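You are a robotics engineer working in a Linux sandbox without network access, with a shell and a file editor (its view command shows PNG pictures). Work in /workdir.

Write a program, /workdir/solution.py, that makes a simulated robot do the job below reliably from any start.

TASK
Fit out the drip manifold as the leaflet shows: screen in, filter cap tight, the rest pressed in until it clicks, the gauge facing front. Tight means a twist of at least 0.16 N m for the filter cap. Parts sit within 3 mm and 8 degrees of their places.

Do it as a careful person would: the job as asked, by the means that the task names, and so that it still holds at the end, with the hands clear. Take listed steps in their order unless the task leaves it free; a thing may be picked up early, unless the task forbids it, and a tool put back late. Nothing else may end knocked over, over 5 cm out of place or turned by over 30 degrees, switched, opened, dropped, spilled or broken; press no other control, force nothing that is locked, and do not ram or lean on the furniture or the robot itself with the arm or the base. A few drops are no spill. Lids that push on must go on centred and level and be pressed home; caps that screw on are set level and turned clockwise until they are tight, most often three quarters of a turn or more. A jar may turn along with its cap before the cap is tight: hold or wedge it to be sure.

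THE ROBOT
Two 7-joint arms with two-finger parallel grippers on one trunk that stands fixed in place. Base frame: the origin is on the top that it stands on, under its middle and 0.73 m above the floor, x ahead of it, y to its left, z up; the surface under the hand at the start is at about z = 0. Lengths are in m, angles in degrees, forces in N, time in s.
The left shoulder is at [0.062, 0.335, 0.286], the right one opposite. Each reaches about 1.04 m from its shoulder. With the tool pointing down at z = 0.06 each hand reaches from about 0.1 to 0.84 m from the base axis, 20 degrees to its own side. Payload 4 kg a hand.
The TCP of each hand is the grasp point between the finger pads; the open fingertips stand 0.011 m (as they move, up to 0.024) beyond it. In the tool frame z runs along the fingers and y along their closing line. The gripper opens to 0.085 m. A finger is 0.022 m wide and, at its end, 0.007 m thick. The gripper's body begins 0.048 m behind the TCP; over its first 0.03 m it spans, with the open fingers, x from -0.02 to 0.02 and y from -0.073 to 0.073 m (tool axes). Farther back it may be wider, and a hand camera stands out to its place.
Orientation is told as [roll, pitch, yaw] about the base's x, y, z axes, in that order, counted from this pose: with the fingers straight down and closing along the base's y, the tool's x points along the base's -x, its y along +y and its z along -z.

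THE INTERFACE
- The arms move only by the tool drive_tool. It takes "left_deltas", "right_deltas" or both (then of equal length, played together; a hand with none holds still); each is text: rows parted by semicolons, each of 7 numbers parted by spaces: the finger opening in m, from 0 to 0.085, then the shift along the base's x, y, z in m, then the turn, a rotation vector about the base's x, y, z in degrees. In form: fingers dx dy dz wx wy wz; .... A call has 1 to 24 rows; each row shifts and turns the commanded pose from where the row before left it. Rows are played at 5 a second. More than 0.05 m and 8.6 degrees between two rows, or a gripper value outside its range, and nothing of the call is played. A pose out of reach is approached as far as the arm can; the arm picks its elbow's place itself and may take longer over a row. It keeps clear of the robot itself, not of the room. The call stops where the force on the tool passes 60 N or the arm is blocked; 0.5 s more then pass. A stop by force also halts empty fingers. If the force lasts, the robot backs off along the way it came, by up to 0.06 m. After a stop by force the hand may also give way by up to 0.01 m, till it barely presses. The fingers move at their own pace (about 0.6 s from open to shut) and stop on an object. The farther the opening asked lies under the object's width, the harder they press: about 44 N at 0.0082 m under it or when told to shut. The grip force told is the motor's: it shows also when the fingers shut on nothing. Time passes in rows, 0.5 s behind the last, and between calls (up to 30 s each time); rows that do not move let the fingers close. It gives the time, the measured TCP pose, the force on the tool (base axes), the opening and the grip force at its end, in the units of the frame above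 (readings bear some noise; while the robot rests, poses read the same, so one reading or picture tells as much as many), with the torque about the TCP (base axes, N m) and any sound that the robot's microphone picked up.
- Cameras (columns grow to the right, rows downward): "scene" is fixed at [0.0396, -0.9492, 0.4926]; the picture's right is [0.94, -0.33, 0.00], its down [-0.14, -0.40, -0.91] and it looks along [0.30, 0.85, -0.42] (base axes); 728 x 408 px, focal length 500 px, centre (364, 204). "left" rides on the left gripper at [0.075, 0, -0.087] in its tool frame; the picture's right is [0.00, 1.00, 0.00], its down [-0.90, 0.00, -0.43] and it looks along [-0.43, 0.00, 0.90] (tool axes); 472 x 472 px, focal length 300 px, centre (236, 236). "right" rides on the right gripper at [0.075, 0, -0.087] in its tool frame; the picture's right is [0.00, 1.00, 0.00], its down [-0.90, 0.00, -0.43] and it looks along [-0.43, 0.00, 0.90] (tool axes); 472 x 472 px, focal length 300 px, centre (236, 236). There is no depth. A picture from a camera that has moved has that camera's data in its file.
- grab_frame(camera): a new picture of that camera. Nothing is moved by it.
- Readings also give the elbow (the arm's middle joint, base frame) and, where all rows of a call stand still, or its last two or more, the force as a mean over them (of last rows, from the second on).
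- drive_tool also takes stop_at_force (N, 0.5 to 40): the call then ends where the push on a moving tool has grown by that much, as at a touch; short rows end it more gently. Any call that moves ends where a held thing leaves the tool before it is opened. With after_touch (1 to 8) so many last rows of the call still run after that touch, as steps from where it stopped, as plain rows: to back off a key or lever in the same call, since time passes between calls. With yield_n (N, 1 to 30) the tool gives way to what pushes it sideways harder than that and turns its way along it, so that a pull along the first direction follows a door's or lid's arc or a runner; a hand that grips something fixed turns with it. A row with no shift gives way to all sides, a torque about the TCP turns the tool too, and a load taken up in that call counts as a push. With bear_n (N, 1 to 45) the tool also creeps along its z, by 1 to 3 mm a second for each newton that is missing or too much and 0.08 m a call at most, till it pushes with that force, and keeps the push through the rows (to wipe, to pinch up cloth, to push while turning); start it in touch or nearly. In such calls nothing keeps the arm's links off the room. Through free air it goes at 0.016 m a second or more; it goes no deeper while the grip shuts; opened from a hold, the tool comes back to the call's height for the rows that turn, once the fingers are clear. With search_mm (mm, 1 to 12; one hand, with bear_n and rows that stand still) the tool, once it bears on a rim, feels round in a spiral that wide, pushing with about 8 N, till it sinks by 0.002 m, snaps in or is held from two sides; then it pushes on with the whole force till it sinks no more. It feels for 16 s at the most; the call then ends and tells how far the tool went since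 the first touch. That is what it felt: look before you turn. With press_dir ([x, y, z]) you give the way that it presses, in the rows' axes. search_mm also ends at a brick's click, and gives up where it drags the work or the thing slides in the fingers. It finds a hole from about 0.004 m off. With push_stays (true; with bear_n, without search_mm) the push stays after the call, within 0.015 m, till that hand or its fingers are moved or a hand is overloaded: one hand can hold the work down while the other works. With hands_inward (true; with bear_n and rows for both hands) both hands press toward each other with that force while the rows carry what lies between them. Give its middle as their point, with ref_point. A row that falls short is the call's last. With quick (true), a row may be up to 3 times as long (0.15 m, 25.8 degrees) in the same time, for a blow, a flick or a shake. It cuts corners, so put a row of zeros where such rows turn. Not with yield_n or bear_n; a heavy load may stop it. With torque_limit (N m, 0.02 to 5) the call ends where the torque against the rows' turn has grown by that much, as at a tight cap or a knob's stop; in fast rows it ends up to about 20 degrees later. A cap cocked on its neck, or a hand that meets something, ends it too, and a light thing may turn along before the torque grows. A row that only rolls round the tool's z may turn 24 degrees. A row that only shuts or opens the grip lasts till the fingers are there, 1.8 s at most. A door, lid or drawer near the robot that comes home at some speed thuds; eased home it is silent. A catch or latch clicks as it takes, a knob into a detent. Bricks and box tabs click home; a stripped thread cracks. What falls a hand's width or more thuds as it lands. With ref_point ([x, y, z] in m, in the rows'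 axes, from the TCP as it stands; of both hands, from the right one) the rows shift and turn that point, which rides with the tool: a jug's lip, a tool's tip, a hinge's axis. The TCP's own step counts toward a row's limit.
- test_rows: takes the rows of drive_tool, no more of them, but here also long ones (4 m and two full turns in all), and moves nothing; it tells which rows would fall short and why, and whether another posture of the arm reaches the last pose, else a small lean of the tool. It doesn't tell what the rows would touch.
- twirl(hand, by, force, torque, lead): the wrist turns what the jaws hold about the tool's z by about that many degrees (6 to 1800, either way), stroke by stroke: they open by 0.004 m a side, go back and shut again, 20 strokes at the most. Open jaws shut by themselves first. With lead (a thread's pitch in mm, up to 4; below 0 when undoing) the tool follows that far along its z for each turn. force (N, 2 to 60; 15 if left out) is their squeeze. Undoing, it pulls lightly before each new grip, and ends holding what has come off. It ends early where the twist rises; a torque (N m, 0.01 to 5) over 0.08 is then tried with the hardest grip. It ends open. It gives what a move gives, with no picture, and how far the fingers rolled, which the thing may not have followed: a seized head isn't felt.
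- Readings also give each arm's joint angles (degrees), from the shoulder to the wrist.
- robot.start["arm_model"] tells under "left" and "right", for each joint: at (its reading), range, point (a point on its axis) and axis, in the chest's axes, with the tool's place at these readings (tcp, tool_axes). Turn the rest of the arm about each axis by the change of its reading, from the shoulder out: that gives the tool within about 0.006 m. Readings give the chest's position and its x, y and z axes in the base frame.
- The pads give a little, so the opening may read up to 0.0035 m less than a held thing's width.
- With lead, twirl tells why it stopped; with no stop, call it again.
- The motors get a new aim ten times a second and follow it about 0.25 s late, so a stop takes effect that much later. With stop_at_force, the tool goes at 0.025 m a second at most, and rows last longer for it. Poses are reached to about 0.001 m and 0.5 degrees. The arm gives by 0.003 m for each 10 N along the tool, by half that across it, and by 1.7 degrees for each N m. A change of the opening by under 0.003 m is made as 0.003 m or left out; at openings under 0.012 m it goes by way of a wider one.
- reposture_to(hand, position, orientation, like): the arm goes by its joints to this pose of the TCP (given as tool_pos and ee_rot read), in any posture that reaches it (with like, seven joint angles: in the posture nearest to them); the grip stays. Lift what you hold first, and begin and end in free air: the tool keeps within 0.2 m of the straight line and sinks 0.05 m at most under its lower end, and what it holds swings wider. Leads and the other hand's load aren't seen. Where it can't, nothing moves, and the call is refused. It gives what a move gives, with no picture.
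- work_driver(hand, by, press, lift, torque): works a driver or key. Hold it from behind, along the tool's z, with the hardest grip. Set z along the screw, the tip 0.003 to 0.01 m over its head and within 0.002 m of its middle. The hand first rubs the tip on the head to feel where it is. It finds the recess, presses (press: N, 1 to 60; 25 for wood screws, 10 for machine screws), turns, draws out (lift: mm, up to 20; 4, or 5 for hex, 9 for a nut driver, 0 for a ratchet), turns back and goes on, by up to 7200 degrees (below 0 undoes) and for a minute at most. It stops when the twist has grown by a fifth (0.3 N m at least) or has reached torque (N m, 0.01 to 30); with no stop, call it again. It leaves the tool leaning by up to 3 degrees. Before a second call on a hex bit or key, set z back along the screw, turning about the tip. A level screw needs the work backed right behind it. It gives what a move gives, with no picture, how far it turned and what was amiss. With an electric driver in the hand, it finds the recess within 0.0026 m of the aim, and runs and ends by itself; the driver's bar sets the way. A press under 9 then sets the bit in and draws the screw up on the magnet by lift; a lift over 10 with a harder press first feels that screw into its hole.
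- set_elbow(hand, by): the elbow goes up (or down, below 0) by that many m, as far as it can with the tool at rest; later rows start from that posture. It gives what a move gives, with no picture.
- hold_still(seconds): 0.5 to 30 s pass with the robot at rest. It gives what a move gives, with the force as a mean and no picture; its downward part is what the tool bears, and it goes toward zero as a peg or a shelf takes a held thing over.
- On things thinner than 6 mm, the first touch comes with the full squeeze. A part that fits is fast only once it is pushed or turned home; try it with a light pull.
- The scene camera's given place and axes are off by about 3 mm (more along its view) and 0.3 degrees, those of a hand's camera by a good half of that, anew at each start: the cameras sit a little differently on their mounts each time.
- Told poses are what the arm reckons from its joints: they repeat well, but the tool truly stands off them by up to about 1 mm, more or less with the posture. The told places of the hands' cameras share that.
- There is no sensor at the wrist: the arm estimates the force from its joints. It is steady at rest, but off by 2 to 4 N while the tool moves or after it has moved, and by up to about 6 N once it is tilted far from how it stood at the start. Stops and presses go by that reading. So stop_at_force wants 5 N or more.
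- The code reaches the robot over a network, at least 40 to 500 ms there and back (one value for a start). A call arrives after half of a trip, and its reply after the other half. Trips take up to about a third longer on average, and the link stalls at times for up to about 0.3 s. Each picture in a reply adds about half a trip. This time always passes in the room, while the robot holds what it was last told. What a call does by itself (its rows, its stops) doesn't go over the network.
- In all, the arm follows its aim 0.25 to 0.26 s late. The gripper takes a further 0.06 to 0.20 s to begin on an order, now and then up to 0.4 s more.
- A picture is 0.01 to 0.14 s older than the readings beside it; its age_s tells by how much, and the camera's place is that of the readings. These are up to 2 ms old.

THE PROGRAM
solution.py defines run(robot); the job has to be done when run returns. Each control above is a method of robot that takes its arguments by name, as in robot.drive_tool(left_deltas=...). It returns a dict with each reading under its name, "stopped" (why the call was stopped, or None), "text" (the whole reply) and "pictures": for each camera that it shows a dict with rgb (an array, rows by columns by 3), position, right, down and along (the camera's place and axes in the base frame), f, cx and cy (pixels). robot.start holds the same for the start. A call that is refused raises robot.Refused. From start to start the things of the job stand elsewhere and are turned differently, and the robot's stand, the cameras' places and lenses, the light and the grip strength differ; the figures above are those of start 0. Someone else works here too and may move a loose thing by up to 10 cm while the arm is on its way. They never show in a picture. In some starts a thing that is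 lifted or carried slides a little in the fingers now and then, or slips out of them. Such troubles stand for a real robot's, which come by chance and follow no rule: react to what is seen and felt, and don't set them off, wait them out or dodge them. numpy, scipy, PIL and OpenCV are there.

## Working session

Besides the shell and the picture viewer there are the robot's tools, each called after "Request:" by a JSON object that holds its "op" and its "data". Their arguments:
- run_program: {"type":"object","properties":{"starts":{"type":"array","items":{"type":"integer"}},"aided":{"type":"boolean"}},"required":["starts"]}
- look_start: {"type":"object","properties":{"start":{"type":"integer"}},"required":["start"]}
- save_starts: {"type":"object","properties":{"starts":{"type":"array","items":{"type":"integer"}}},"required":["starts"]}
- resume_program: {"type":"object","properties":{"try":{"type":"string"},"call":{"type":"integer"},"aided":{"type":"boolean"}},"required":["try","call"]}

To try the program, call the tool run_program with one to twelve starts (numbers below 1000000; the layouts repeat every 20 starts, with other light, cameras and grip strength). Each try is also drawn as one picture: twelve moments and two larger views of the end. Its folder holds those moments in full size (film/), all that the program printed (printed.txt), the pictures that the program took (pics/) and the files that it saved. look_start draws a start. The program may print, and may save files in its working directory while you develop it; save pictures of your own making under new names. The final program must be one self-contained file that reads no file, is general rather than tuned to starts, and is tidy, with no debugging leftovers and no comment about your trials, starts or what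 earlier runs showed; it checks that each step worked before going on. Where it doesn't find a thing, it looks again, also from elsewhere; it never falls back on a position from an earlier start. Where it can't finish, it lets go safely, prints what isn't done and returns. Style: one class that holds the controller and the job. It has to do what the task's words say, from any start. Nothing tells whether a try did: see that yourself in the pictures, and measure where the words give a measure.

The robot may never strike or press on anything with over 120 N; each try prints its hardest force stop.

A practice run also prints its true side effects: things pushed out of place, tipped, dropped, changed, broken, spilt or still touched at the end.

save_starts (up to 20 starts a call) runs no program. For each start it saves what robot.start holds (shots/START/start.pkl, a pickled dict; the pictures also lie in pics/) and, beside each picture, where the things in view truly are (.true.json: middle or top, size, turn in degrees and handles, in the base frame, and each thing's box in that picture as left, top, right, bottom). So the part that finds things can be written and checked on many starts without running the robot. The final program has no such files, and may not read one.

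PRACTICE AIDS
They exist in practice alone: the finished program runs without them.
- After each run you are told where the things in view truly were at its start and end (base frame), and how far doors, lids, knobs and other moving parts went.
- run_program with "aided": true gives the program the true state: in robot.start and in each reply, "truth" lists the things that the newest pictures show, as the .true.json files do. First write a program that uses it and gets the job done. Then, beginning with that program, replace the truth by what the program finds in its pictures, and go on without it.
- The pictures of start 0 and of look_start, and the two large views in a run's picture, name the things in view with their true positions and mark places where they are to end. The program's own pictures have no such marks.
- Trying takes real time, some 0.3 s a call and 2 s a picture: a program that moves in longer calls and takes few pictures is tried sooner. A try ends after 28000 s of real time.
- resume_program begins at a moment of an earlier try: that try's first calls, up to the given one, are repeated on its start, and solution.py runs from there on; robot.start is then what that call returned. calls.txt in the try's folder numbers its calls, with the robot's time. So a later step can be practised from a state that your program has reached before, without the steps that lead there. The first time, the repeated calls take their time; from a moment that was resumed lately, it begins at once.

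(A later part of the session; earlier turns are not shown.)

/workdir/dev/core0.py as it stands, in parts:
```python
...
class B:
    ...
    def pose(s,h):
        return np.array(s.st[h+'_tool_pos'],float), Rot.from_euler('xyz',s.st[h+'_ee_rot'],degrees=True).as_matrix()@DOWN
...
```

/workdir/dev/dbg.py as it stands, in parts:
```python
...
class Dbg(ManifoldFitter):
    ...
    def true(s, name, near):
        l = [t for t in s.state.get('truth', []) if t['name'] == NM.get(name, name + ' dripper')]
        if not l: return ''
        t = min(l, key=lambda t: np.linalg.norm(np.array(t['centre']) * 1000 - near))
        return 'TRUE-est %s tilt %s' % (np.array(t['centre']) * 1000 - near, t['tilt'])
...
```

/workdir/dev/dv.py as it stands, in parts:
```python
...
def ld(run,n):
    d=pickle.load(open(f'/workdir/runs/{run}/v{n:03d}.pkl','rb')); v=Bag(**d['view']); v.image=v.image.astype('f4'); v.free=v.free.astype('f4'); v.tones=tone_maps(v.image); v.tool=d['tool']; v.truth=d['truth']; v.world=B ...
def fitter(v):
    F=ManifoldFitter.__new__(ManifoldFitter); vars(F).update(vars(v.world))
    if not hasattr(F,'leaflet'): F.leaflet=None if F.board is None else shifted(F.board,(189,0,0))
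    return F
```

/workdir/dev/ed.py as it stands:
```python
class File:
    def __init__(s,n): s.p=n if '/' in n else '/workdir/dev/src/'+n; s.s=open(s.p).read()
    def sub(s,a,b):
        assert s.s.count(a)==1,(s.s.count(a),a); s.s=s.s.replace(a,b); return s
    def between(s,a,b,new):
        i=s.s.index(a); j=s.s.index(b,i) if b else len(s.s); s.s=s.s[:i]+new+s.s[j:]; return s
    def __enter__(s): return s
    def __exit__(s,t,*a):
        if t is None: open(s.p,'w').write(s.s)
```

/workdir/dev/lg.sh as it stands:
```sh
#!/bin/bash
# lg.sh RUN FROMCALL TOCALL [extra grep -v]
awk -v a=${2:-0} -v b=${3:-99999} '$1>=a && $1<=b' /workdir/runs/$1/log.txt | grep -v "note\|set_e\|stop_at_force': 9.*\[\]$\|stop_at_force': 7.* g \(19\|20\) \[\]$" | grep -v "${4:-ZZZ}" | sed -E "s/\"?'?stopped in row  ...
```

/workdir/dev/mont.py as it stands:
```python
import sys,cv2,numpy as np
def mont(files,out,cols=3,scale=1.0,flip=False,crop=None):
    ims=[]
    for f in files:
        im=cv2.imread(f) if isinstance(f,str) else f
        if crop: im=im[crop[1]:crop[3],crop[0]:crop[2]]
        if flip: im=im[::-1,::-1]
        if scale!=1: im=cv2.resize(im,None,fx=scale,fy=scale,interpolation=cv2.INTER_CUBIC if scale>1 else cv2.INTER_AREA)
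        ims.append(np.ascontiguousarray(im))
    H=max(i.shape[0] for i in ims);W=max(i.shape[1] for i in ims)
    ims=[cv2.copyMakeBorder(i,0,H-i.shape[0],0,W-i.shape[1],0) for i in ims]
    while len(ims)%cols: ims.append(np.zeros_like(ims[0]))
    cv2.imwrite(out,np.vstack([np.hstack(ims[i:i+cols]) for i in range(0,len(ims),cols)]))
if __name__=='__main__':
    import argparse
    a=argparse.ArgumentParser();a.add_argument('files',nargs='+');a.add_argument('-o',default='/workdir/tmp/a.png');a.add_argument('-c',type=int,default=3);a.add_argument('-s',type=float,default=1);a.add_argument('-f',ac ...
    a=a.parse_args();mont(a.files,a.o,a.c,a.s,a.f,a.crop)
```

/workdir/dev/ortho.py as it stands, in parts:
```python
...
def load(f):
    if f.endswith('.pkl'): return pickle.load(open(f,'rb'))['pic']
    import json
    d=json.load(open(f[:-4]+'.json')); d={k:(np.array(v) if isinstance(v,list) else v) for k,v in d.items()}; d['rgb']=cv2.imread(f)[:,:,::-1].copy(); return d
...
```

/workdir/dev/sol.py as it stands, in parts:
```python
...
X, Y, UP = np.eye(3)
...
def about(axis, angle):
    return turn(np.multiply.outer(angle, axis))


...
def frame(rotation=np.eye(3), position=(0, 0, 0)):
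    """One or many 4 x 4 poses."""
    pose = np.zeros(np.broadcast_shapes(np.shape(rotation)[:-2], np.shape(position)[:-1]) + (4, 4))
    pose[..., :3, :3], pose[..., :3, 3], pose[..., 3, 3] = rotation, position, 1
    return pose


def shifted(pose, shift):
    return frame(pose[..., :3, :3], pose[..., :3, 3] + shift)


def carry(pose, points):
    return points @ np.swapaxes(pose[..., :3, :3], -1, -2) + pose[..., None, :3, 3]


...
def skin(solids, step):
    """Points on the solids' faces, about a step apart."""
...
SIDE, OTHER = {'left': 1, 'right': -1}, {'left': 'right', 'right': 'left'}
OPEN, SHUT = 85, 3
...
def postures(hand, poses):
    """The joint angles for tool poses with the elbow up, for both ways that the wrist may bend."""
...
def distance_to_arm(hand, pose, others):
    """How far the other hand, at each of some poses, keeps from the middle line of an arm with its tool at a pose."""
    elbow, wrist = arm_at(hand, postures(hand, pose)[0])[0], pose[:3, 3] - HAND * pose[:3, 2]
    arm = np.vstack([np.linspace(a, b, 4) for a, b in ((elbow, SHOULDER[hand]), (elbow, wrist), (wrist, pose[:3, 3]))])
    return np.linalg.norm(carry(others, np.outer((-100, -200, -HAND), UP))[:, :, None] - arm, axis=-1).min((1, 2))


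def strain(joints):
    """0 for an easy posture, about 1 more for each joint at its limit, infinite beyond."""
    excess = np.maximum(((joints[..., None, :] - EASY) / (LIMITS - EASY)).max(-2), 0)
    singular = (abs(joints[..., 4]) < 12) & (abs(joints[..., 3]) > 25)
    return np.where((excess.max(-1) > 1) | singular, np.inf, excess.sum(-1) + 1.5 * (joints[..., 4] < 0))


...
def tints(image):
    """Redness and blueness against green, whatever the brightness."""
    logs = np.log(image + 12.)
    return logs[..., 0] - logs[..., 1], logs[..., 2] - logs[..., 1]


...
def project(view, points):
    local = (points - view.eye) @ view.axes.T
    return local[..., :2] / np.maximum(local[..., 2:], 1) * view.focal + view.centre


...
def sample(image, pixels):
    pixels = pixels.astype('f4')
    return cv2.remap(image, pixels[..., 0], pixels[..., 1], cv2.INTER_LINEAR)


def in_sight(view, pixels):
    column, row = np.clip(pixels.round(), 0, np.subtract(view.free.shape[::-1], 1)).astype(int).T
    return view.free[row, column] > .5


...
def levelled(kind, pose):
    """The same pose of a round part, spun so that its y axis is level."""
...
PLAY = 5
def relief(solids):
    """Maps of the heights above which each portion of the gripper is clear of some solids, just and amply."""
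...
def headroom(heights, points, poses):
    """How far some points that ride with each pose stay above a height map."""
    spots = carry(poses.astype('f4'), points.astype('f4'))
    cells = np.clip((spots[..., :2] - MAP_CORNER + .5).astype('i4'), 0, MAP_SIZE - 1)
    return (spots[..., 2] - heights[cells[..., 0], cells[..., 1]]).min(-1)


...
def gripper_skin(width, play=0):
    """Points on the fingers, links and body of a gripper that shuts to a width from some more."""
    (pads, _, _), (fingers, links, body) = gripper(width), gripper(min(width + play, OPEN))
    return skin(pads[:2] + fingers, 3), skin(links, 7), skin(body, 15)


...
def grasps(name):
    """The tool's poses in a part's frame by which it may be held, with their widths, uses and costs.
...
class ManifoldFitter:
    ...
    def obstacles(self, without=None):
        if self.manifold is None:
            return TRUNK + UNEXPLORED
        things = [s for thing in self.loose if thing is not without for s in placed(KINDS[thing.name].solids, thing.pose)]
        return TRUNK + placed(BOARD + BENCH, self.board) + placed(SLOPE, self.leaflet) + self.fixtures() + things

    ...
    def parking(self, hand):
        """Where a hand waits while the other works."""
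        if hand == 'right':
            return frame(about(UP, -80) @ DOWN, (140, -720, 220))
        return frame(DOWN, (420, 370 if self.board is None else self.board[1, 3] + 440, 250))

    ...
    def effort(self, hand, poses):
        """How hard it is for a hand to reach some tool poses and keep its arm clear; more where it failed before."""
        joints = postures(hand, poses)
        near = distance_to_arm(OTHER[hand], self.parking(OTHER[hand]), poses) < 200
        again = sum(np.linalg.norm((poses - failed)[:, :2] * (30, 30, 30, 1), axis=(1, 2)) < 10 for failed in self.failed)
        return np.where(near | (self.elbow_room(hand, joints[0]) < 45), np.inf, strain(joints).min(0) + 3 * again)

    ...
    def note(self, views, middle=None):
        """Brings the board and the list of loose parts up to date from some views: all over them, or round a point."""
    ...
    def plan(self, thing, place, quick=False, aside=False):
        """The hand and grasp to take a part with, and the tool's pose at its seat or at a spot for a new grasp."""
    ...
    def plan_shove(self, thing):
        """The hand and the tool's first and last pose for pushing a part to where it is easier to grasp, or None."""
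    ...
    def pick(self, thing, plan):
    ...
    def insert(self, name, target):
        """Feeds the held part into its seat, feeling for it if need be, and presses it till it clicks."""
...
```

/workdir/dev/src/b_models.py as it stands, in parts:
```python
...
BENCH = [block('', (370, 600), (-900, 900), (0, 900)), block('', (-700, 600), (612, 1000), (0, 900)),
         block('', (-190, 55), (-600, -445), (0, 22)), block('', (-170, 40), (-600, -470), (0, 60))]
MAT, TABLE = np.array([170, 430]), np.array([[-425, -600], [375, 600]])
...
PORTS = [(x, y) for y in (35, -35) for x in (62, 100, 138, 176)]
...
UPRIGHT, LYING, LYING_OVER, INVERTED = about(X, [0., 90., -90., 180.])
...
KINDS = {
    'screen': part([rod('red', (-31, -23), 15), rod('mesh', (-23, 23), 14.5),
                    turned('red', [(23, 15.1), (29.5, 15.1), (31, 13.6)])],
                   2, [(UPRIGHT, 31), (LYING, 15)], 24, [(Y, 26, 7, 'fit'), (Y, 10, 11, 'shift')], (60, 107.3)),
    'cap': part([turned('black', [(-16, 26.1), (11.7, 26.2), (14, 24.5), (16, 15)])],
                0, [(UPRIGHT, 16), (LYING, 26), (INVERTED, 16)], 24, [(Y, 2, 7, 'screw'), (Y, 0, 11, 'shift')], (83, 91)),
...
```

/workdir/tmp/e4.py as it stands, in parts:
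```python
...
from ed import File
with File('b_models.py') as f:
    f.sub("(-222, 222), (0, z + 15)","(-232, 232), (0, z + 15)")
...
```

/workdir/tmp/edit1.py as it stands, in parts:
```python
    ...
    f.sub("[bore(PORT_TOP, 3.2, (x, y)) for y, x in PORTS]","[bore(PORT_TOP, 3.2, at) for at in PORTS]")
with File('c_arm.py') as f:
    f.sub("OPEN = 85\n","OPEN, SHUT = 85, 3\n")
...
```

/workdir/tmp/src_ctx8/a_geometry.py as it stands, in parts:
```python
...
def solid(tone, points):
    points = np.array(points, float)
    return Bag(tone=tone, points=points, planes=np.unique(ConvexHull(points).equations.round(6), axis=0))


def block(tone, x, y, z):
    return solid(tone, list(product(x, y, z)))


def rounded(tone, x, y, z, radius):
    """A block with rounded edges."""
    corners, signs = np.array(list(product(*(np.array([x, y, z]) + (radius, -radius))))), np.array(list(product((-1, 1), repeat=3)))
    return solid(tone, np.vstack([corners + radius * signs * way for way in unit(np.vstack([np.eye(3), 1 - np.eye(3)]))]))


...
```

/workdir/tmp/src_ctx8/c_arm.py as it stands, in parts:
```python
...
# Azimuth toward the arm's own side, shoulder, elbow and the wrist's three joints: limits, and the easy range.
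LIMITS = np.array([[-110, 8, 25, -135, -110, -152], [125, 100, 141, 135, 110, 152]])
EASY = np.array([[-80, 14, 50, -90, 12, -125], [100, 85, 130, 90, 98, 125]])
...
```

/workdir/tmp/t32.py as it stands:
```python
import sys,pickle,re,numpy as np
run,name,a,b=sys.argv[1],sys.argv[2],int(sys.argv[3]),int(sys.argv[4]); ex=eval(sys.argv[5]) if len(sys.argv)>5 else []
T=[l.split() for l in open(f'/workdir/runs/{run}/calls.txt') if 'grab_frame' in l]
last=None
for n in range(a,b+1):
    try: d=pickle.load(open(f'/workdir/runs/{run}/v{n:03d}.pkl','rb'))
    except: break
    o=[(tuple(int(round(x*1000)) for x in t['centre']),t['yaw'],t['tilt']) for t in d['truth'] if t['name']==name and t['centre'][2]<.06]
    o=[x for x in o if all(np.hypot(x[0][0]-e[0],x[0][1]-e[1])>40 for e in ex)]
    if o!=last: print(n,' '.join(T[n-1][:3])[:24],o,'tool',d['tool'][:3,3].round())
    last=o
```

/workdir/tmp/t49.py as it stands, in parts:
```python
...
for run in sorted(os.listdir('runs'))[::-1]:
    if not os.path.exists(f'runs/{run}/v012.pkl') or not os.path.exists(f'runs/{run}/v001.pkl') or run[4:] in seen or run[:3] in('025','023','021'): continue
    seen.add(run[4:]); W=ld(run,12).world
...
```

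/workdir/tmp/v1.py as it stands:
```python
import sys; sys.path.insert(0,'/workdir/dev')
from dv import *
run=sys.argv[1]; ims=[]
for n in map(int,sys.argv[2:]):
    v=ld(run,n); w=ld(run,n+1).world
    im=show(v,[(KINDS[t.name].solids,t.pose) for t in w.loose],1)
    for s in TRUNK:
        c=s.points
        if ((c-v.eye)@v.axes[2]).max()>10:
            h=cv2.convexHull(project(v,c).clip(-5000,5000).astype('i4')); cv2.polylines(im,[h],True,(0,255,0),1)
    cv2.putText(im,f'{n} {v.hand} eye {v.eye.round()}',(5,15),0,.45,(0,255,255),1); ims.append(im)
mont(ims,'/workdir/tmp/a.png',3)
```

```bash
cd /workdir; dev/lg.sh 024_start19 341 393 | cut -c1-170 | grep -v "^.\{0,12\} [lr] {} " | head -30; grep "note" runs/024_start19/log.txt | awk '$1>=341 && $1<=393' | cut -c1-110; python3 tmp/t32.py 024_start19 'blue dripper' 1 120 '[(385,-331),(456,-318)]' | cut -c1-150
```

```text
 341 764 STEP blue (62, -35)
 347 778 shove blue [192.9 -403.7 9.5] (right, array([-20., 0., 0.]), array([242.6, -391.7, 37.4])) 2.2s
 350 789 r {saf: 10} p [204.4 -391.6 38.1] F [2.9, 0.6, 0.3] w 2.0 g 0 []
 355 796 shove blue [190.8 -404.4 9.5] (right, array([-20., 0., 0.]), array([231.3, -392.4, 37.4])) 2.0s
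 358 805 r {saf: 10} p [203.9 -392.5 38.1] F [3.2, 0.0, 1.3] w 2.4 g 0 []
 363 812 shove blue [188.3 -405.2 9.5] (left, array([-20., 0., 0.]), array([229. , -388.1, 35.6])) 2.2s
 369 833 l {saf: 10} p [191.1 -388.1 36.8] F [0.8, -2.7, 0.2] w 2.4 g 0 []
 377 854 shove blue [177.7 -407.9 9.5] (left, array([-42.4, -42.4, 0. ]), array([202.6, -371.7, 35.6])) 2.6s
 384 874 l {saf: 10} p [173.1 -404.2 41.5] F [-0.5, -1.1, 0.7] w 2.4 g 0 [TOUCH]
 392 890 shove blue [181.9 -450. 9.5] None 3.0s
 392 890 plan blue [181.9 -450. 9.5] axis [9. -4. 0.] t0.51 e0.76 TRUE-est [3.1 -2. 0.5] tilt 90 | left cost inf w 19 lean 0 90 seats 0.2s
 392 890 SETBACK LookupError: the blue cannot be grasped where it is
 393 896 STEP green (100, -35)
 347   778   v72 note blu[ 193 -404   10]
 355   796   v74 note blu[ 191 -404   10]
 363   812   v76 note blu[ 188 -405   10]
 377   854   v78 note blu[ 178 -408   10]
 392   890   v80 note blu[ 182 -450   10]
1 4 8.8 s [((194, -404, 10), -126.0, 90)] tool [ 350. -542.  222.]
27 108 312.6 s [((194, -404, 10), -127.0, 90)] tool [284. 228. 100.]
32 136 370.7 s [((194, -403, 9), -127.0, 90)] tool [445. 443. 126.]
39 179 456.7 s [((194, -403, 9), -128.0, 90)] tool [340. 285. 155.]
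73 353 793.2 s [((192, -404, 9), -123.0, 90)] tool [ 225. -332.   94.]
75 361 810.1 s [((190, -405, 9), -120.0, 90)] tool [ 239. -350.   94.]
77 375 852.3 s [((179, -408, 9), -120.0, 90)] tool [ 133. -485.   95.]
79 390 888.5 s [((182, -450, 10), 65.0, 90)] tool [ 119. -514.  100.]
80 392 890.1 s [((185, -452, 10), 65.0, 90)] tool [ 225. -487.   98.]
81 395 899.7 s [((200, -459, 10), 65.0, 90)] tool [ 348. -350.  125.]
82 397 901.4 s [((203, -460, 10), 65.0, 90)] tool [ 347. -242.  125.]
83 399 905.6 s [((210, -463, 10), 65.0, 90)] tool [ 323. -295.   77.]
84 412 934.3 s [((219, -469, 10), 65.0, 85)] tool [ 400. -260.  123.]
```

```bash
cd /workdir; python3 tmp/v1.py 024_start19 1 71 72 76 78 80
```

```text
(no output)
```

View /workdir/tmp/a.png

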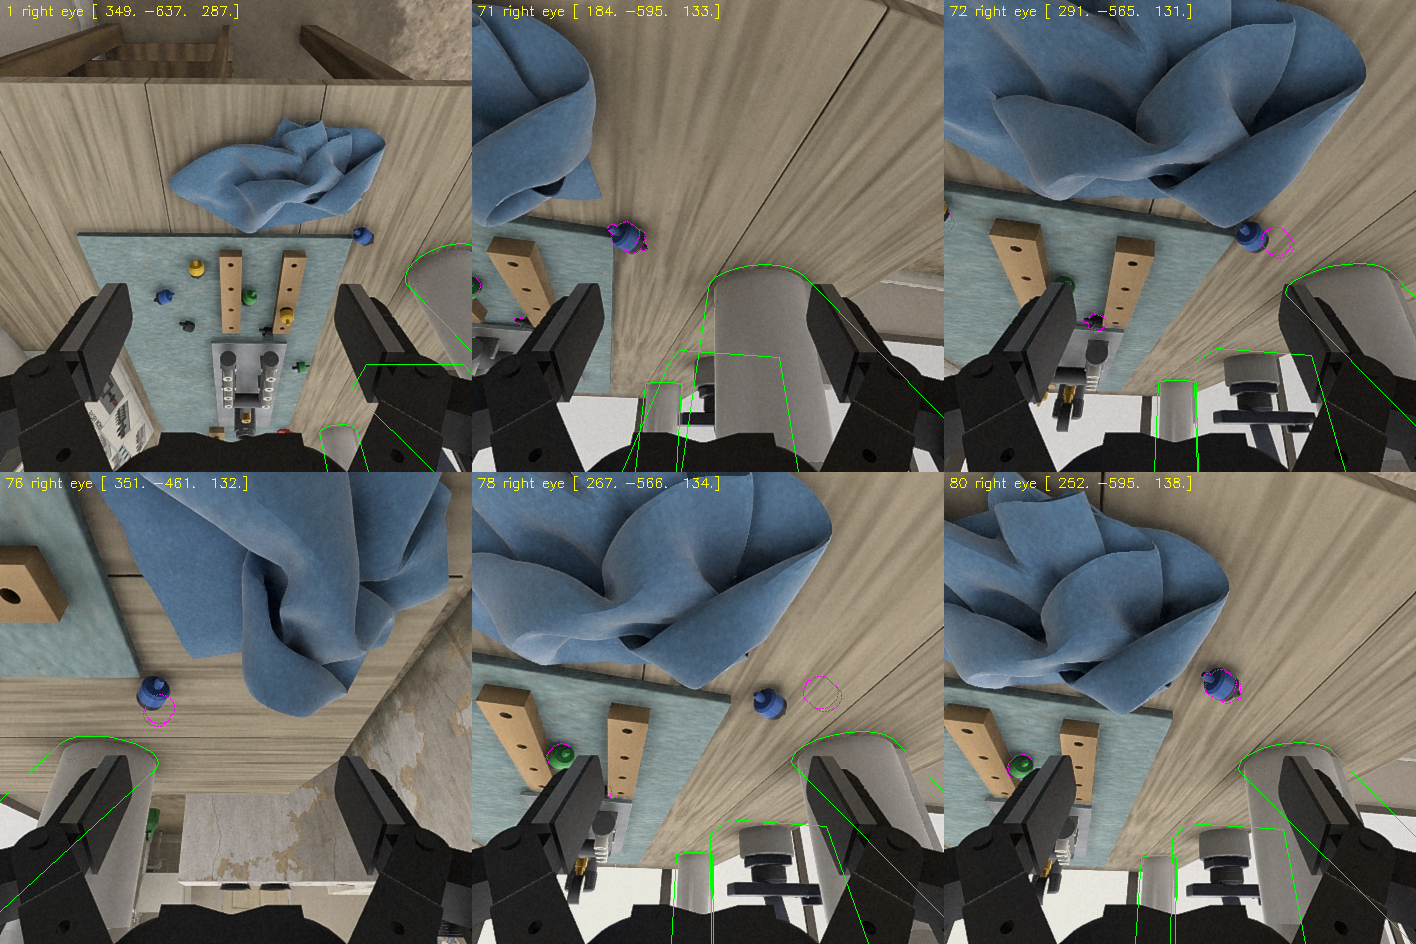

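```bash
cd /workdir; cat > tmp/t50.py <<'E'
import sys; sys.path.insert(0,'/workdir/dev')
from dv import *
v=ld('024_start19',71); F=fitter(v); F.failed=[]
th=min(F.loose,key=lambda t:np.linalg.norm(t.pose[:3,3]-(193,-404,10))); print(th.pose.round(2),F.board[:3,3])
o=grasps('blue'); maps=relief(F.obstacles(th)); P=th.pose@o.poses
ok=np.flatnonzero((P[:,2,2]<-.56)&(abs(P[:,2,1])<.38)); R=[]
for g in ok:
    p=P[g][None]; cl=gripper_skin(o.widths[g],PLAY)
    hr=[headroom(m[0],c,p)[0] for m,c in zip(maps,cl)]
    R.append((min(hr),g,hr,[(strain(postures(h,p)).min().round(1), distance_to_arm(OTHER[h],F.parking(OTHER[h]),p)[0].round(), F.effort(h,p)[0].round(1), F.effort(h,shifted(p,60*UP))[0].round(1)) for h in SIDE],postures('right',p)[0,0].round()))
for r in sorted(R,key=lambda r:-r[0])[:24]: print(r[1],'w',o.widths[r[1]],'c%.1f'%o.costs[r[1]],P[r[1]][:3,2].round(2),np.round(r[2],1),np.array(r[3]).tolist(),r[4])
print(F.plan(th,PORTS[4],quick=True).cost, F.plan(th,PORTS[4]).cost)
E
python3 tmp/t50.py
```

```text
[[   0.      0.6     0.8   193.27]
 [  -0.      0.8    -0.6  -405.06]
 [  -1.     -0.      0.      9.5 ]
 [   0.      0.      0.      1.  ]] [374.99  28.5   -0.3 ]
390 w 31 c3.1 [ 0.03  0.26 -0.97] [-4.5 -0.4  8.4] [[inf, 185.0, inf, inf], [inf, 787.0, inf, inf]] [ 51.  33. 153.  66.  12. 160.]
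343 w 27 c3.1 [-0.03  0.26 -0.97] [-4.6  7.8  8.8] [[inf, 201.0, inf, inf], [inf, 792.0, inf, inf]] [ 47.  32. 150.  40.  13.  -5.]
342 w 27 c3.1 [-0.03  0.26 -0.97] [-4.7  8.6  8.8] [[inf, 201.0, inf, inf], [inf, 792.0, inf, inf]] [ 47.  32. 150.  40.  13. 175.]
391 w 31 c3.1 [ 0.03  0.26 -0.97] [-4.7  0.6  8.4] [[inf, 185.0, inf, inf], [inf, 787.0, inf, inf]] [ 51.  33. 153.  66.  12. -20.]
356 w 27 c3.3 [-0.03  0.26 -0.97] [-5.8  8.6  8.8] [[inf, 198.0, inf, inf], [inf, 788.0, inf, inf]] [ 47.  32. 150.  42.  13. 173.]
357 w 27 c3.3 [-0.03  0.26 -0.97] [-6.   8.6  8.8] [[inf, 198.0, inf, inf], [inf, 788.0, inf, inf]] [ 47.  32. 150.  42.  13.  -7.]
321 w 24 c3.0 [ 0. -0. -1.] [-6.8 22.3 43.9] [[inf, 151.0, inf, inf], [inf, 743.0, inf, inf]] [  28.   32.  162. -180.   14. -141.]
340 w 27 c3.0 [ 0. -0. -1.] [-6.8 10.4 43.7] [[inf, 154.0, inf, inf], [inf, 749.0, inf, inf]] [  29.   32.  161. -180.   13.   53.]
341 w 27 c3.0 [ 0. -0. -1.] [-6.8 10.4 43.7] [[inf, 154.0, inf, inf], [inf, 749.0, inf, inf]] [  29.   32.  161. -180.   13. -127.]
354 w 27 c3.3 [ 0. -0. -1.] [-6.8 22.4 43.7] [[inf, 152.0, inf, inf], [inf, 743.0, inf, inf]] [  28.   32.  162. -180.   14.   55.]
355 w 27 c3.3 [ 0. -0. -1.] [-6.8 22.4 43.7] [[inf, 152.0, inf, inf], [inf, 743.0, inf, inf]] [  28.   32.  162. -180.   14. -125.]
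366 w 27 c3.3 [ 0.1  -0.7  -0.71] [-6.8 12.2  9.8] [[inf, 179.0, inf, inf], [inf, 520.0, inf, inf]] [-56.  58. 156. -84.  28.  51.]
369 w 27 c3.3 [ 0.11 -0.78 -0.62] [-6.8  9.  18.7] [[1.8, 199.0, inf, inf], [inf, 495.0, inf, inf]] [ -61.   62.  150.  -66.   31. -142.]
388 w 31 c3.0 [ 0. -0. -1.] [-6.8 10.4 43.3] [[inf, 153.0, inf, inf], [inf, 743.0, inf, inf]] [  27.   32.  161. -180.   14.   70.]
389 w 31 c3.0 [ 0. -0. -1.] [-6.8 10.4 43.3] [[inf, 153.0, inf, inf], [inf, 743.0, inf, inf]] [  27.   32.  161. -180.   14. -110.]
367 w 27 c3.3 [ 0.1  -0.7  -0.71] [-6.9 12.2 32. ] [[1.7, 179.0, inf, inf], [inf, 520.0, inf, inf]] [ -56.   58.  156.  -84.   28. -129.]
368 w 27 c3.3 [ 0.11 -0.78 -0.62] [-6.8  9.  -7. ] [[inf, 199.0, inf, inf], [inf, 495.0, inf, inf]] [-61.  62. 150. -66.  31.  38.]
322 w 24 c3.1 [-0.1   0.24 -0.97] [-7.6 10.5 22.7] [[inf, 205.0, inf, inf], [inf, 787.0, inf, inf]] [ 42.  32. 149.  26.  14. 179.]
365 w 27 c3.3 [ 0.08 -0.61 -0.79] [-8.6 15.  43.2] [[inf, 162.0, inf, inf], [inf, 549.0, inf, inf]] [ -49.   55.  161. -105.   29. -115.]
323 w 24 c3.1 [-0.1   0.24 -0.97] [-8.8 10.5 17.3] [[inf, 205.0, inf, inf], [inf, 787.0, inf, inf]] [ 42.  32. 149.  26.  14.  -1.]
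364 w 27 c3.3 [ 0.08 -0.61 -0.79] [-8.9 15.  26.5] [[inf, 162.0, inf, inf], [inf, 549.0, inf, inf]] [ -49.   55.  161. -105.   29.   65.]
403 w 31 c3.0 [-0.1  -0.78 -0.62] [-9.5  9.  18.4] [[1.8, 227.0, 1.8, inf], [inf, 513.0, inf, inf]] [ -47.   58.  143.  -50.   36. -160.]
363 w 27 c3.2 [ 0.07 -0.53 -0.85] [-10.1  17.2  48.5] [[0.0, 145.0, inf, inf], [inf, 577.0, inf, inf]] [ -40.   52.  165. -122.   32. -106.]
362 w 27 c3.2 [ 0.07 -0.53 -0.85] [-10.4  17.2  40.2] [[inf, 145.0, inf, inf], [inf, 577.0, inf, inf]] [ -40.   52.  165. -122.   32.   74.]
inf inf
```

```bash
cd /workdir; cat > tmp/t51.py <<'E'
import sys; sys.path.insert(0,'/workdir/dev')
from dv import *
seen=set(); ims=[]
for run in sorted(os.listdir('runs'))[::-1]:
    if not os.path.exists(f'runs/{run}/v012.pkl') or not os.path.exists(f'runs/{run}/v001.pkl') or run[:3] in('025','023','021'): continue
    L=int(run.split('start')[1])%20
    if L in seen: continue
    seen.add(L); W=ld(run,12).world; v=ld(run,1)
    x,y=np.meshgrid(np.arange(-240,110,1.),np.arange(-400,-620,-1.))
    P=carry(W.board,np.stack([x,y,0*x+3],-1)); im=sample(v.image,project(v,P))[:,:,::-1].clip(0,255).astype('u1').copy()
    for s in BENCH[2:]:
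        a,b=s.points.min(0),s.points.max(0); cv2.rectangle(im,(int(a[0]+240),int(-400-a[1])),(int(b[0]+240),int(-400-b[1])),(0,0,255),1)
    cv2.putText(im,f'{L} eye {(v.eye-W.board[:3,3]).round().astype(int)}',(5,212),0,.45,(0,255,255),1); ims.append(im)
mont(ims,'/workdir/tmp/a.png',4)
E
python3 tmp/t51.py
```

```text
(no output)
```

View /workdir/tmp/a.png

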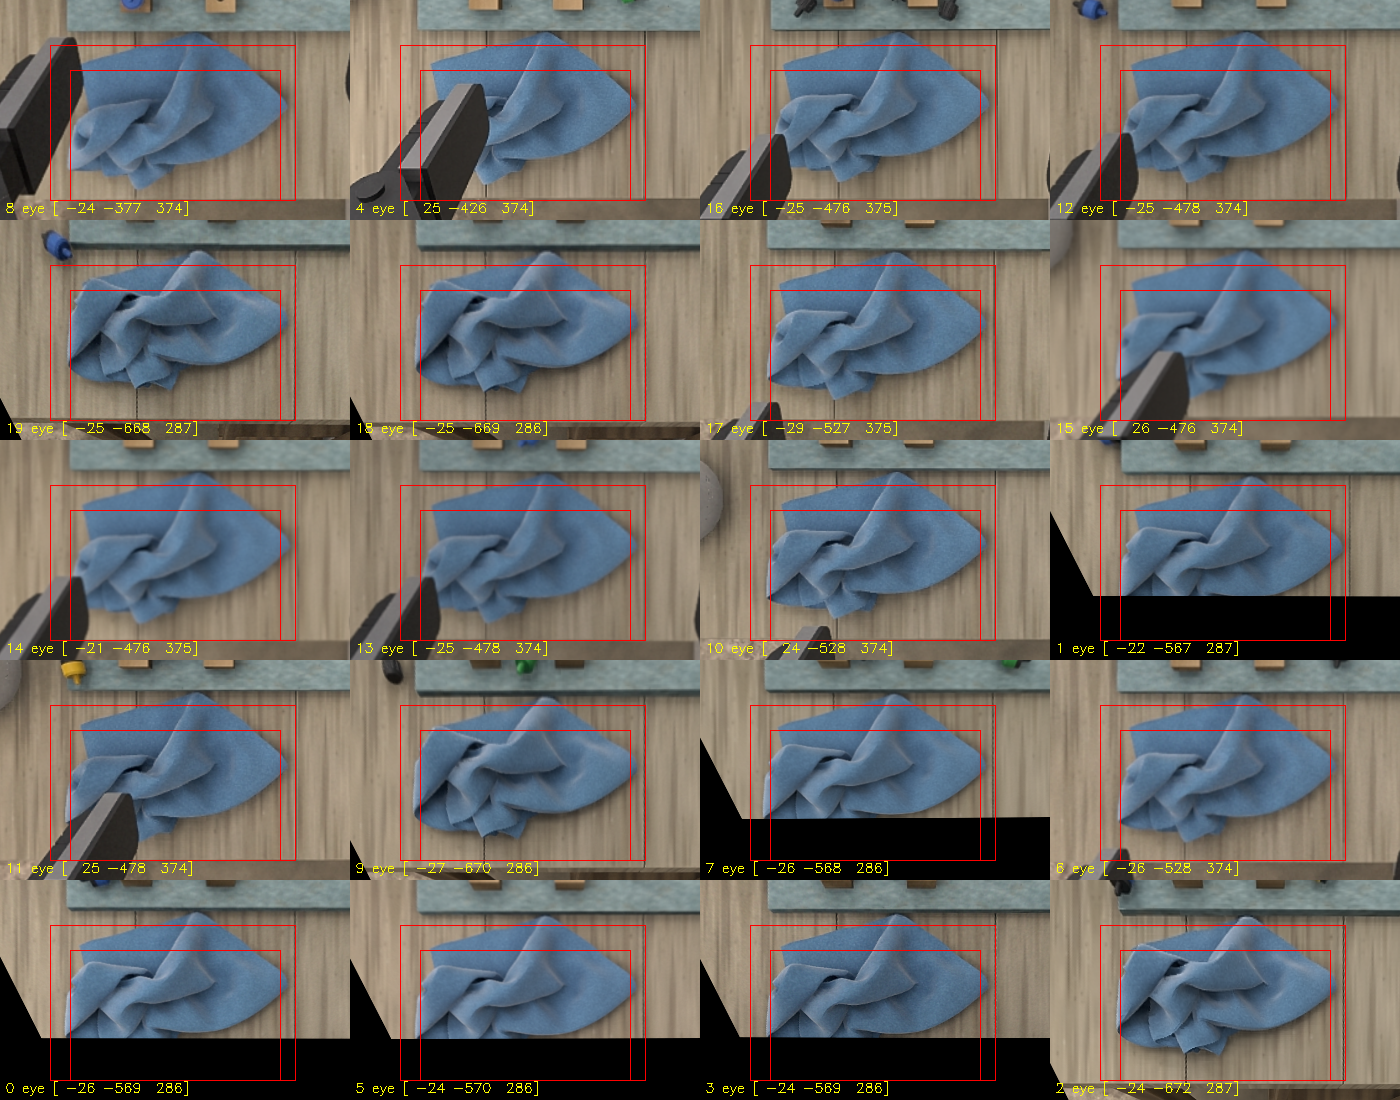

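```bash
cd /workdir; cat > tmp/t52.py <<'E'
import sys; sys.path.insert(0,'/workdir/dev')
from dv import *
x,y,z=np.meshgrid(np.arange(-200,70,2.),np.arange(-410,-610,-2.),np.arange(1,70,3.)); G=np.stack([x,y,z],-1).reshape(100,-1,3)
no=np.zeros(G.shape[:2]); cnt=np.zeros(G.shape[:2]); nv=0
for run in ['024_start19','024_start18','024_start14','024_start32','024_start1']:
    for n in range(1,200):
        if not os.path.exists(f'runs/{run}/v{n:03d}.pkl'): break
        d=pickle.load(open(f'runs/{run}/v{n:03d}.pkl','rb')); B=d['world']['board']
        if B is None or d['world']['held'] or (run=='024_start18' and d['view']['hand']=='left'): continue
        v=Bag(**d['view']); v.free=v.free.astype('f4'); c=carry(B,np.array([[-70,-505,10.]]))
        if not in_sight(v,project(v,c))[0] or np.linalg.norm(c-v.eye)>480 or ((c-v.eye)@v.axes[2])[0]<50: continue
        r,b=tints(cv2.GaussianBlur(v.image.astype('f4'),(0,0),.7)); cloth=((b-r>.12)|(v.image.astype('f4').mean(2)<45)).astype('f4')
        u=project(v,carry(B,G)); f=sample(v.free,u)>.5; no+=f*(sample(cloth,u)<.5); cnt+=f; nv+=1
occ=((no<np.maximum(1.5,.04*cnt))).reshape(x.shape); H=(np.cumprod(occ[...,::1]|(z<20)&occ[...,::-1].cumsum(-1)[...,::-1].astype(bool),-1)*z).max(-1)
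print(nv,H.max())
for h in (1,10,20,30,40):
    m=(H>=h).astype('u1'); m[:10]=0; m=cv2.morphologyEx(m,cv2.MORPH_OPEN,np.ones((2,2),'u1'))
    if m.any():
        p=cv2.approxPolyDP(cv2.convexHull(np.argwhere(m)[:,::-1].astype('i4')),2.5,True)[:,0]; print(h,[(int(-200+2*a),int(-410-2*b)) for a,b in p])
cv2.imwrite('tmp/a.png',cv2.resize(cv2.applyColorMap((H*4).clip(0,255).astype('u1'),cv2.COLORMAP_JET),None,fx=5,fy=5,interpolation=cv2.INTER_NEAREST))
E
python3 tmp/t52.py
```

```text
56 64.0
1 [(44, -500), (42, -512), (10, -538), (-70, -572), (-100, -576), (-158, -560), (-154, -468), (-34, -440)]
10 [(44, -500), (14, -534), (-76, -572), (-100, -576), (-158, -560), (-140, -472), (-42, -440)]
20 [(30, -504), (-14, -542), (-92, -576), (-158, -558), (-154, -522), (-122, -478), (-50, -452)]
30 [(16, -504), (-18, -534), (-82, -566), (-154, -552), (-150, -518), (-110, -486), (-48, -462)]
40 [(0, -502), (-24, -526), (-76, -552), (-148, -542), (-144, -512), (-64, -478)]
```

View /workdir/tmp/a.png

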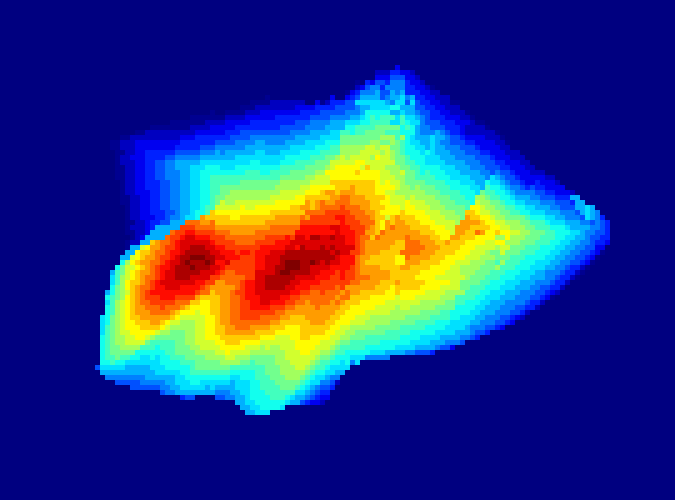

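```bash
cd /workdir; cat > tmp/e5.py <<'E'
import sys; sys.path.insert(0,'/workdir/dev')
from ed import File
with File('a_geometry.py') as f:
    f.sub('''def rounded(''','''def prism(corners, top):
    return solid('', [(*corner, z) for corner in corners for z in (0, top)])


def rounded(''')
with File('b_models.py') as f:
    f.sub('''         block('', (-190, 55), (-600, -445), (0, 22)), block('', (-170, 40), (-600, -470), (0, 60))]''',
'''         prism([(48, -503), (10, -540), (-100, -580), (-162, -560), (-157, -465), (-40, -433)], 10),
         prism([(44, -500), (14, -534), (-100, -576), (-162, -560), (-157, -515), (-140, -472), (-42, -440)], 30),
         prism([(16, -504), (-82, -566), (-156, -552), (-152, -518), (-110, -486), (-48, -462)], 55)]''')
with File('c_arm.py') as f:
    f.sub("[125, 100, 141, 135","[125, 100, 142.5, 135")
E
python3 tmp/e5.py; python3 dev/build.py; cat > tmp/t53.py <<'E'
import json,glob,numpy as np
for L in range(20):
    T={}
    for f in glob.glob(f'/workdir/shots/{L}/pics/*.true.json'):
        for t in json.load(open(f))['things']: T[(t['name'],tuple(t['centre']))]=t
    B=np.array([t['centre'] for t in T.values() if 'board' in t['name']][0])*1000
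    out=[]
    for t in T.values():
        p=np.array(t['centre'])*1000-B*(1,1,0)
        if any(k in t['name'] for k in('dripper','stopper','handle')) and (abs(p[0])>160 or abs(p[1])>420): out.append('%s(%d,%d,%d)'%(t['name'][:3],*p))
    print(L,B[:2].round(),*out)
E
python3 tmp/t53.py
```

```text
0 [375. -70.] val(-188,321,9) gre(-187,-179,9) bla(-207,-126,8)
1 [375. -70.] val(-161,261,17) blu(-180,-393,10)
2 [375.  30.] gre(-188,-88,10) blu(-161,-409,19)
3 [375. -70.] val(-169,398,17) gre(-161,-147,19)
4 [325.  30.] gre(-196,-174,10) blu(-199,-121,10)
5 [375. -70.] val(-202,363,8) gre(-179,-117,11) yel(-209,-181,9)
6 [375. 130.] yel(-196,-142,10)
7 [375. -70.] val(-192,334,9) gre(-199,-200,10) yel(-163,-79,18) bla(-163,-130,17)
8 [375. -20.] val(-161,307,17) gre(-197,-147,10)
9 [375.  30.] yel(-209,-151,9) bla(-193,-406,8)
10 [325. 130.] gre(-168,-190,18)
11 [325.  80.]
12 [375.  80.] val(-165,208,17) blu(-197,-409,10)
13 [375.  80.] gre(-198,-191,10)
14 [375.  80.] val(-183,375,9)
15 [325.  80.] val(-163,236,17) gre(-163,-152,18)
16 [375.  80.]
17 [375. 130.] yel(-166,-104,18) bla(-178,-192,10)
18 [375.  30.] val(-184,231,8) yel(-186,-171,9)
19 [375.  30.] val(-164,249,17) blu(-181,-434,10)
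```

```bash
cd /workdir; cat > tmp/t54.py <<'E'
import sys; sys.path.insert(0,'/workdir/dev')
from dv import *
rng=np.random.default_rng(int(sys.argv[1])); v=ld('024_start19',71); zone=sys.argv[2]; N=int(sys.argv[3]); res=[]
for i in range(N):
    F=fitter(v); F.failed=[]; F.loose=[]; F.held=None; B0=F.board[:3,3]*(1,1,0)
    B=np.array([[375,-70,0],[375,-20,0],[375,30,0],[375,80,0],[375,130,0],[325,30,0],[325,80,0],[325,130,0]][i%8],float)
    F.board,F.manifold,F.leaflet=(shifted(p,B-B0) for p in (F.board,F.manifold,F.leaflet))
    name=rng.choice(['blue','blue','blue','stopper']) if zone!='h' else 'handle'; K=KINDS[name]; r=[h for R,h in K.rests if abs(R[2,2])<.1][0]; sk=skin(K.solids,2)
    while 1:
        p=B+(rng.uniform(-210,-178),rng.uniform(*{'1':(-210,-90),'2':(-440,-385),'h':(200,400)}[zone]),r)
        P=levelled(K,frame(about(UP,rng.uniform(0,360))@LYING,p)); pts=carry(P,sk)
        if all((pts@s.planes[:,:3].T+s.planes[:,3]).max(1).min()>0 for s in F.obstacles()): break
    th=Bag(name=name,pose=P); F.loose=[th]; txt=f"B{B[:2].astype(int)} {name[:3]} {p[:2].round().astype(int)} ax{np.degrees(np.arctan2(P[1,2],P[0,2])):.0f} "; k=0
    for k in range(3):
        c=F.plan(th,PORTS[4] if zone!='h' else (-140,0),quick=True).cost; txt+=f'c{c:.1f} '
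        if c<10: break
        S=F.plan_shove(th)
        if S is None: txt+='NOSHOVE '; break
        txt+=f"shove {S.hand[0]} {S.shift[:2].round()} z{carry(S.start,gripper_skin(SHUT)[0])[:,2].min():.0f} "; F.failed.append(S.start); th.pose=shifted(th.pose,S.shift)
    res.append((k>0,c==np.inf))
    if k or c==np.inf: print(txt,'FAIL'*int(c==np.inf),flush=True)
print('zone',zone,'shoves/fail',np.sum(res,0),'of',N)
E
(python3 tmp/t54.py 1 2 40 > tmp/o2.txt &  python3 tmp/t54.py 1 1 40 > tmp/o1.txt; wait); cat tmp/o1.txt tmp/o2.txt
```

```text
B[325  80] blu [120 -14] ax96 c12.9 shove r [ 13. -32.] z8 c5.3  
B[325 130] sto [119  -5] ax-170 cinf shove r [  0. 100.] z6 c5.0  
B[375 -70] blu [ 194 -275] ax100 cinf shove l [ -8. -18.] z11 c5.4  
zone 1 shoves/fail [3 0] of 40
B[325  30] blu [ 118 -363] ax-140 cinf shove r [ -0. -35.] z5 c8.0  
B[325  80] sto [ 130 -345] ax-87 cinf shove l [-14. -14.] z12 cinf NOSHOVE  FAIL
zone 2 shoves/fail [2 1] of 40
```

```bash
cd /workdir; cat > tmp/e6.py <<'E'
import sys; sys.path.insert(0,'/workdir/dev')
from ed import File
with File('e_plan.py') as f:
    f.between("    miss = np.linalg.norm(np.cross(carry(poses","def seat_pose",'''    spots = carry(poses, pads[pads[:, 2] > 12][::3])
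    miss = np.linalg.norm(np.cross(spots, way), axis=-1)
    slack, miss = -np.where(miss < 7.5, spots @ way, -np.inf).max(1) - 7, miss.min(1)
    some = miss < 6.5
    return shifted(poses[some], thing.pose[:3, 3]), slack[some], (miss[some] / 3) ** 2 + abs(aside[some]) / 10


''')
E
python3 tmp/e6.py; python3 dev/build.py; cat > tmp/t50.py <<'E'
import sys; sys.path.insert(0,'/workdir/dev')
from dv import *
v=ld('024_start19',72); F=fitter(v); F.failed=[]
F.note([ld('024_start19',71),v],np.array([193,-404,10.]))
th=min(F.loose,key=lambda t:np.linalg.norm(t.pose[:3,3]-(193,-404,10))); print(th.pose[:3,2:].T.round(2),F.board[:3,3])
for d in ((0,0),(1,0),(1,1),(0,1),(-1,-1),(2,0)):
    t=Bag(name='blue',pose=shifted(th.pose,(*d,0))); F.loose=[t]
    P=F.plan(t,PORTS[4]); print(d,P.hand,P.cost,P.width,P.pick[:3,1:].T.round(2).tolist())
F.loose=[th]; S=F.plan_shove(th); print(S)
E
python3 tmp/t50.py
```

```text
[[   0.79   -0.62    0.  ]
 [ 192.86 -403.73    9.5 ]] [374.99  28.5   -0.3 ]
(0, 0) left 3.9488457891713598 34 [[-0.79, 0.62, -0.0], [-0.33, -0.42, -0.85], [196.57, -398.99, 28.46]]
(1, 0) left 3.949094797707768 34 [[-0.79, 0.62, -0.0], [-0.33, -0.42, -0.85], [197.57, -398.99, 28.46]]
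(1, 1) left 3.948501002131306 34 [[-0.79, 0.62, -0.0], [-0.33, -0.42, -0.85], [197.57, -397.99, 28.46]]
(0, 1) left 3.948253230954994 34 [[-0.79, 0.62, -0.0], [-0.33, -0.42, -0.85], [196.57, -397.99, 28.46]]
(-1, -1) left 3.949187175217792 34 [[-0.79, 0.62, -0.0], [-0.33, -0.42, -0.85], [195.57, -399.99, 28.46]]
(2, 0) left 3.949345248334077 34 [[-0.79, 0.62, -0.0], [-0.33, -0.42, -0.85], [198.57, -398.99, 28.46]]
namespace(hand='right', start=array([[   0.91,   -0.  ,   -0.42,  242.59],
       [  -0.  ,   -1.  ,    0.  , -403.73],
       [  -0.42,    0.  ,   -0.91,   37.39],
       [   0.  ,    0.  ,    0.  ,    1.  ]]), end=array([[   0.91,   -0.  ,   -0.42,  182.89],
       [  -0.  ,   -1.  ,    0.  , -403.73],
       [  -0.42,    0.  ,   -0.91,   37.39],
       [   0.  ,    0.  ,    0.  ,    1.  ]]), shift=array([-20.,   0.,   0.]))
```

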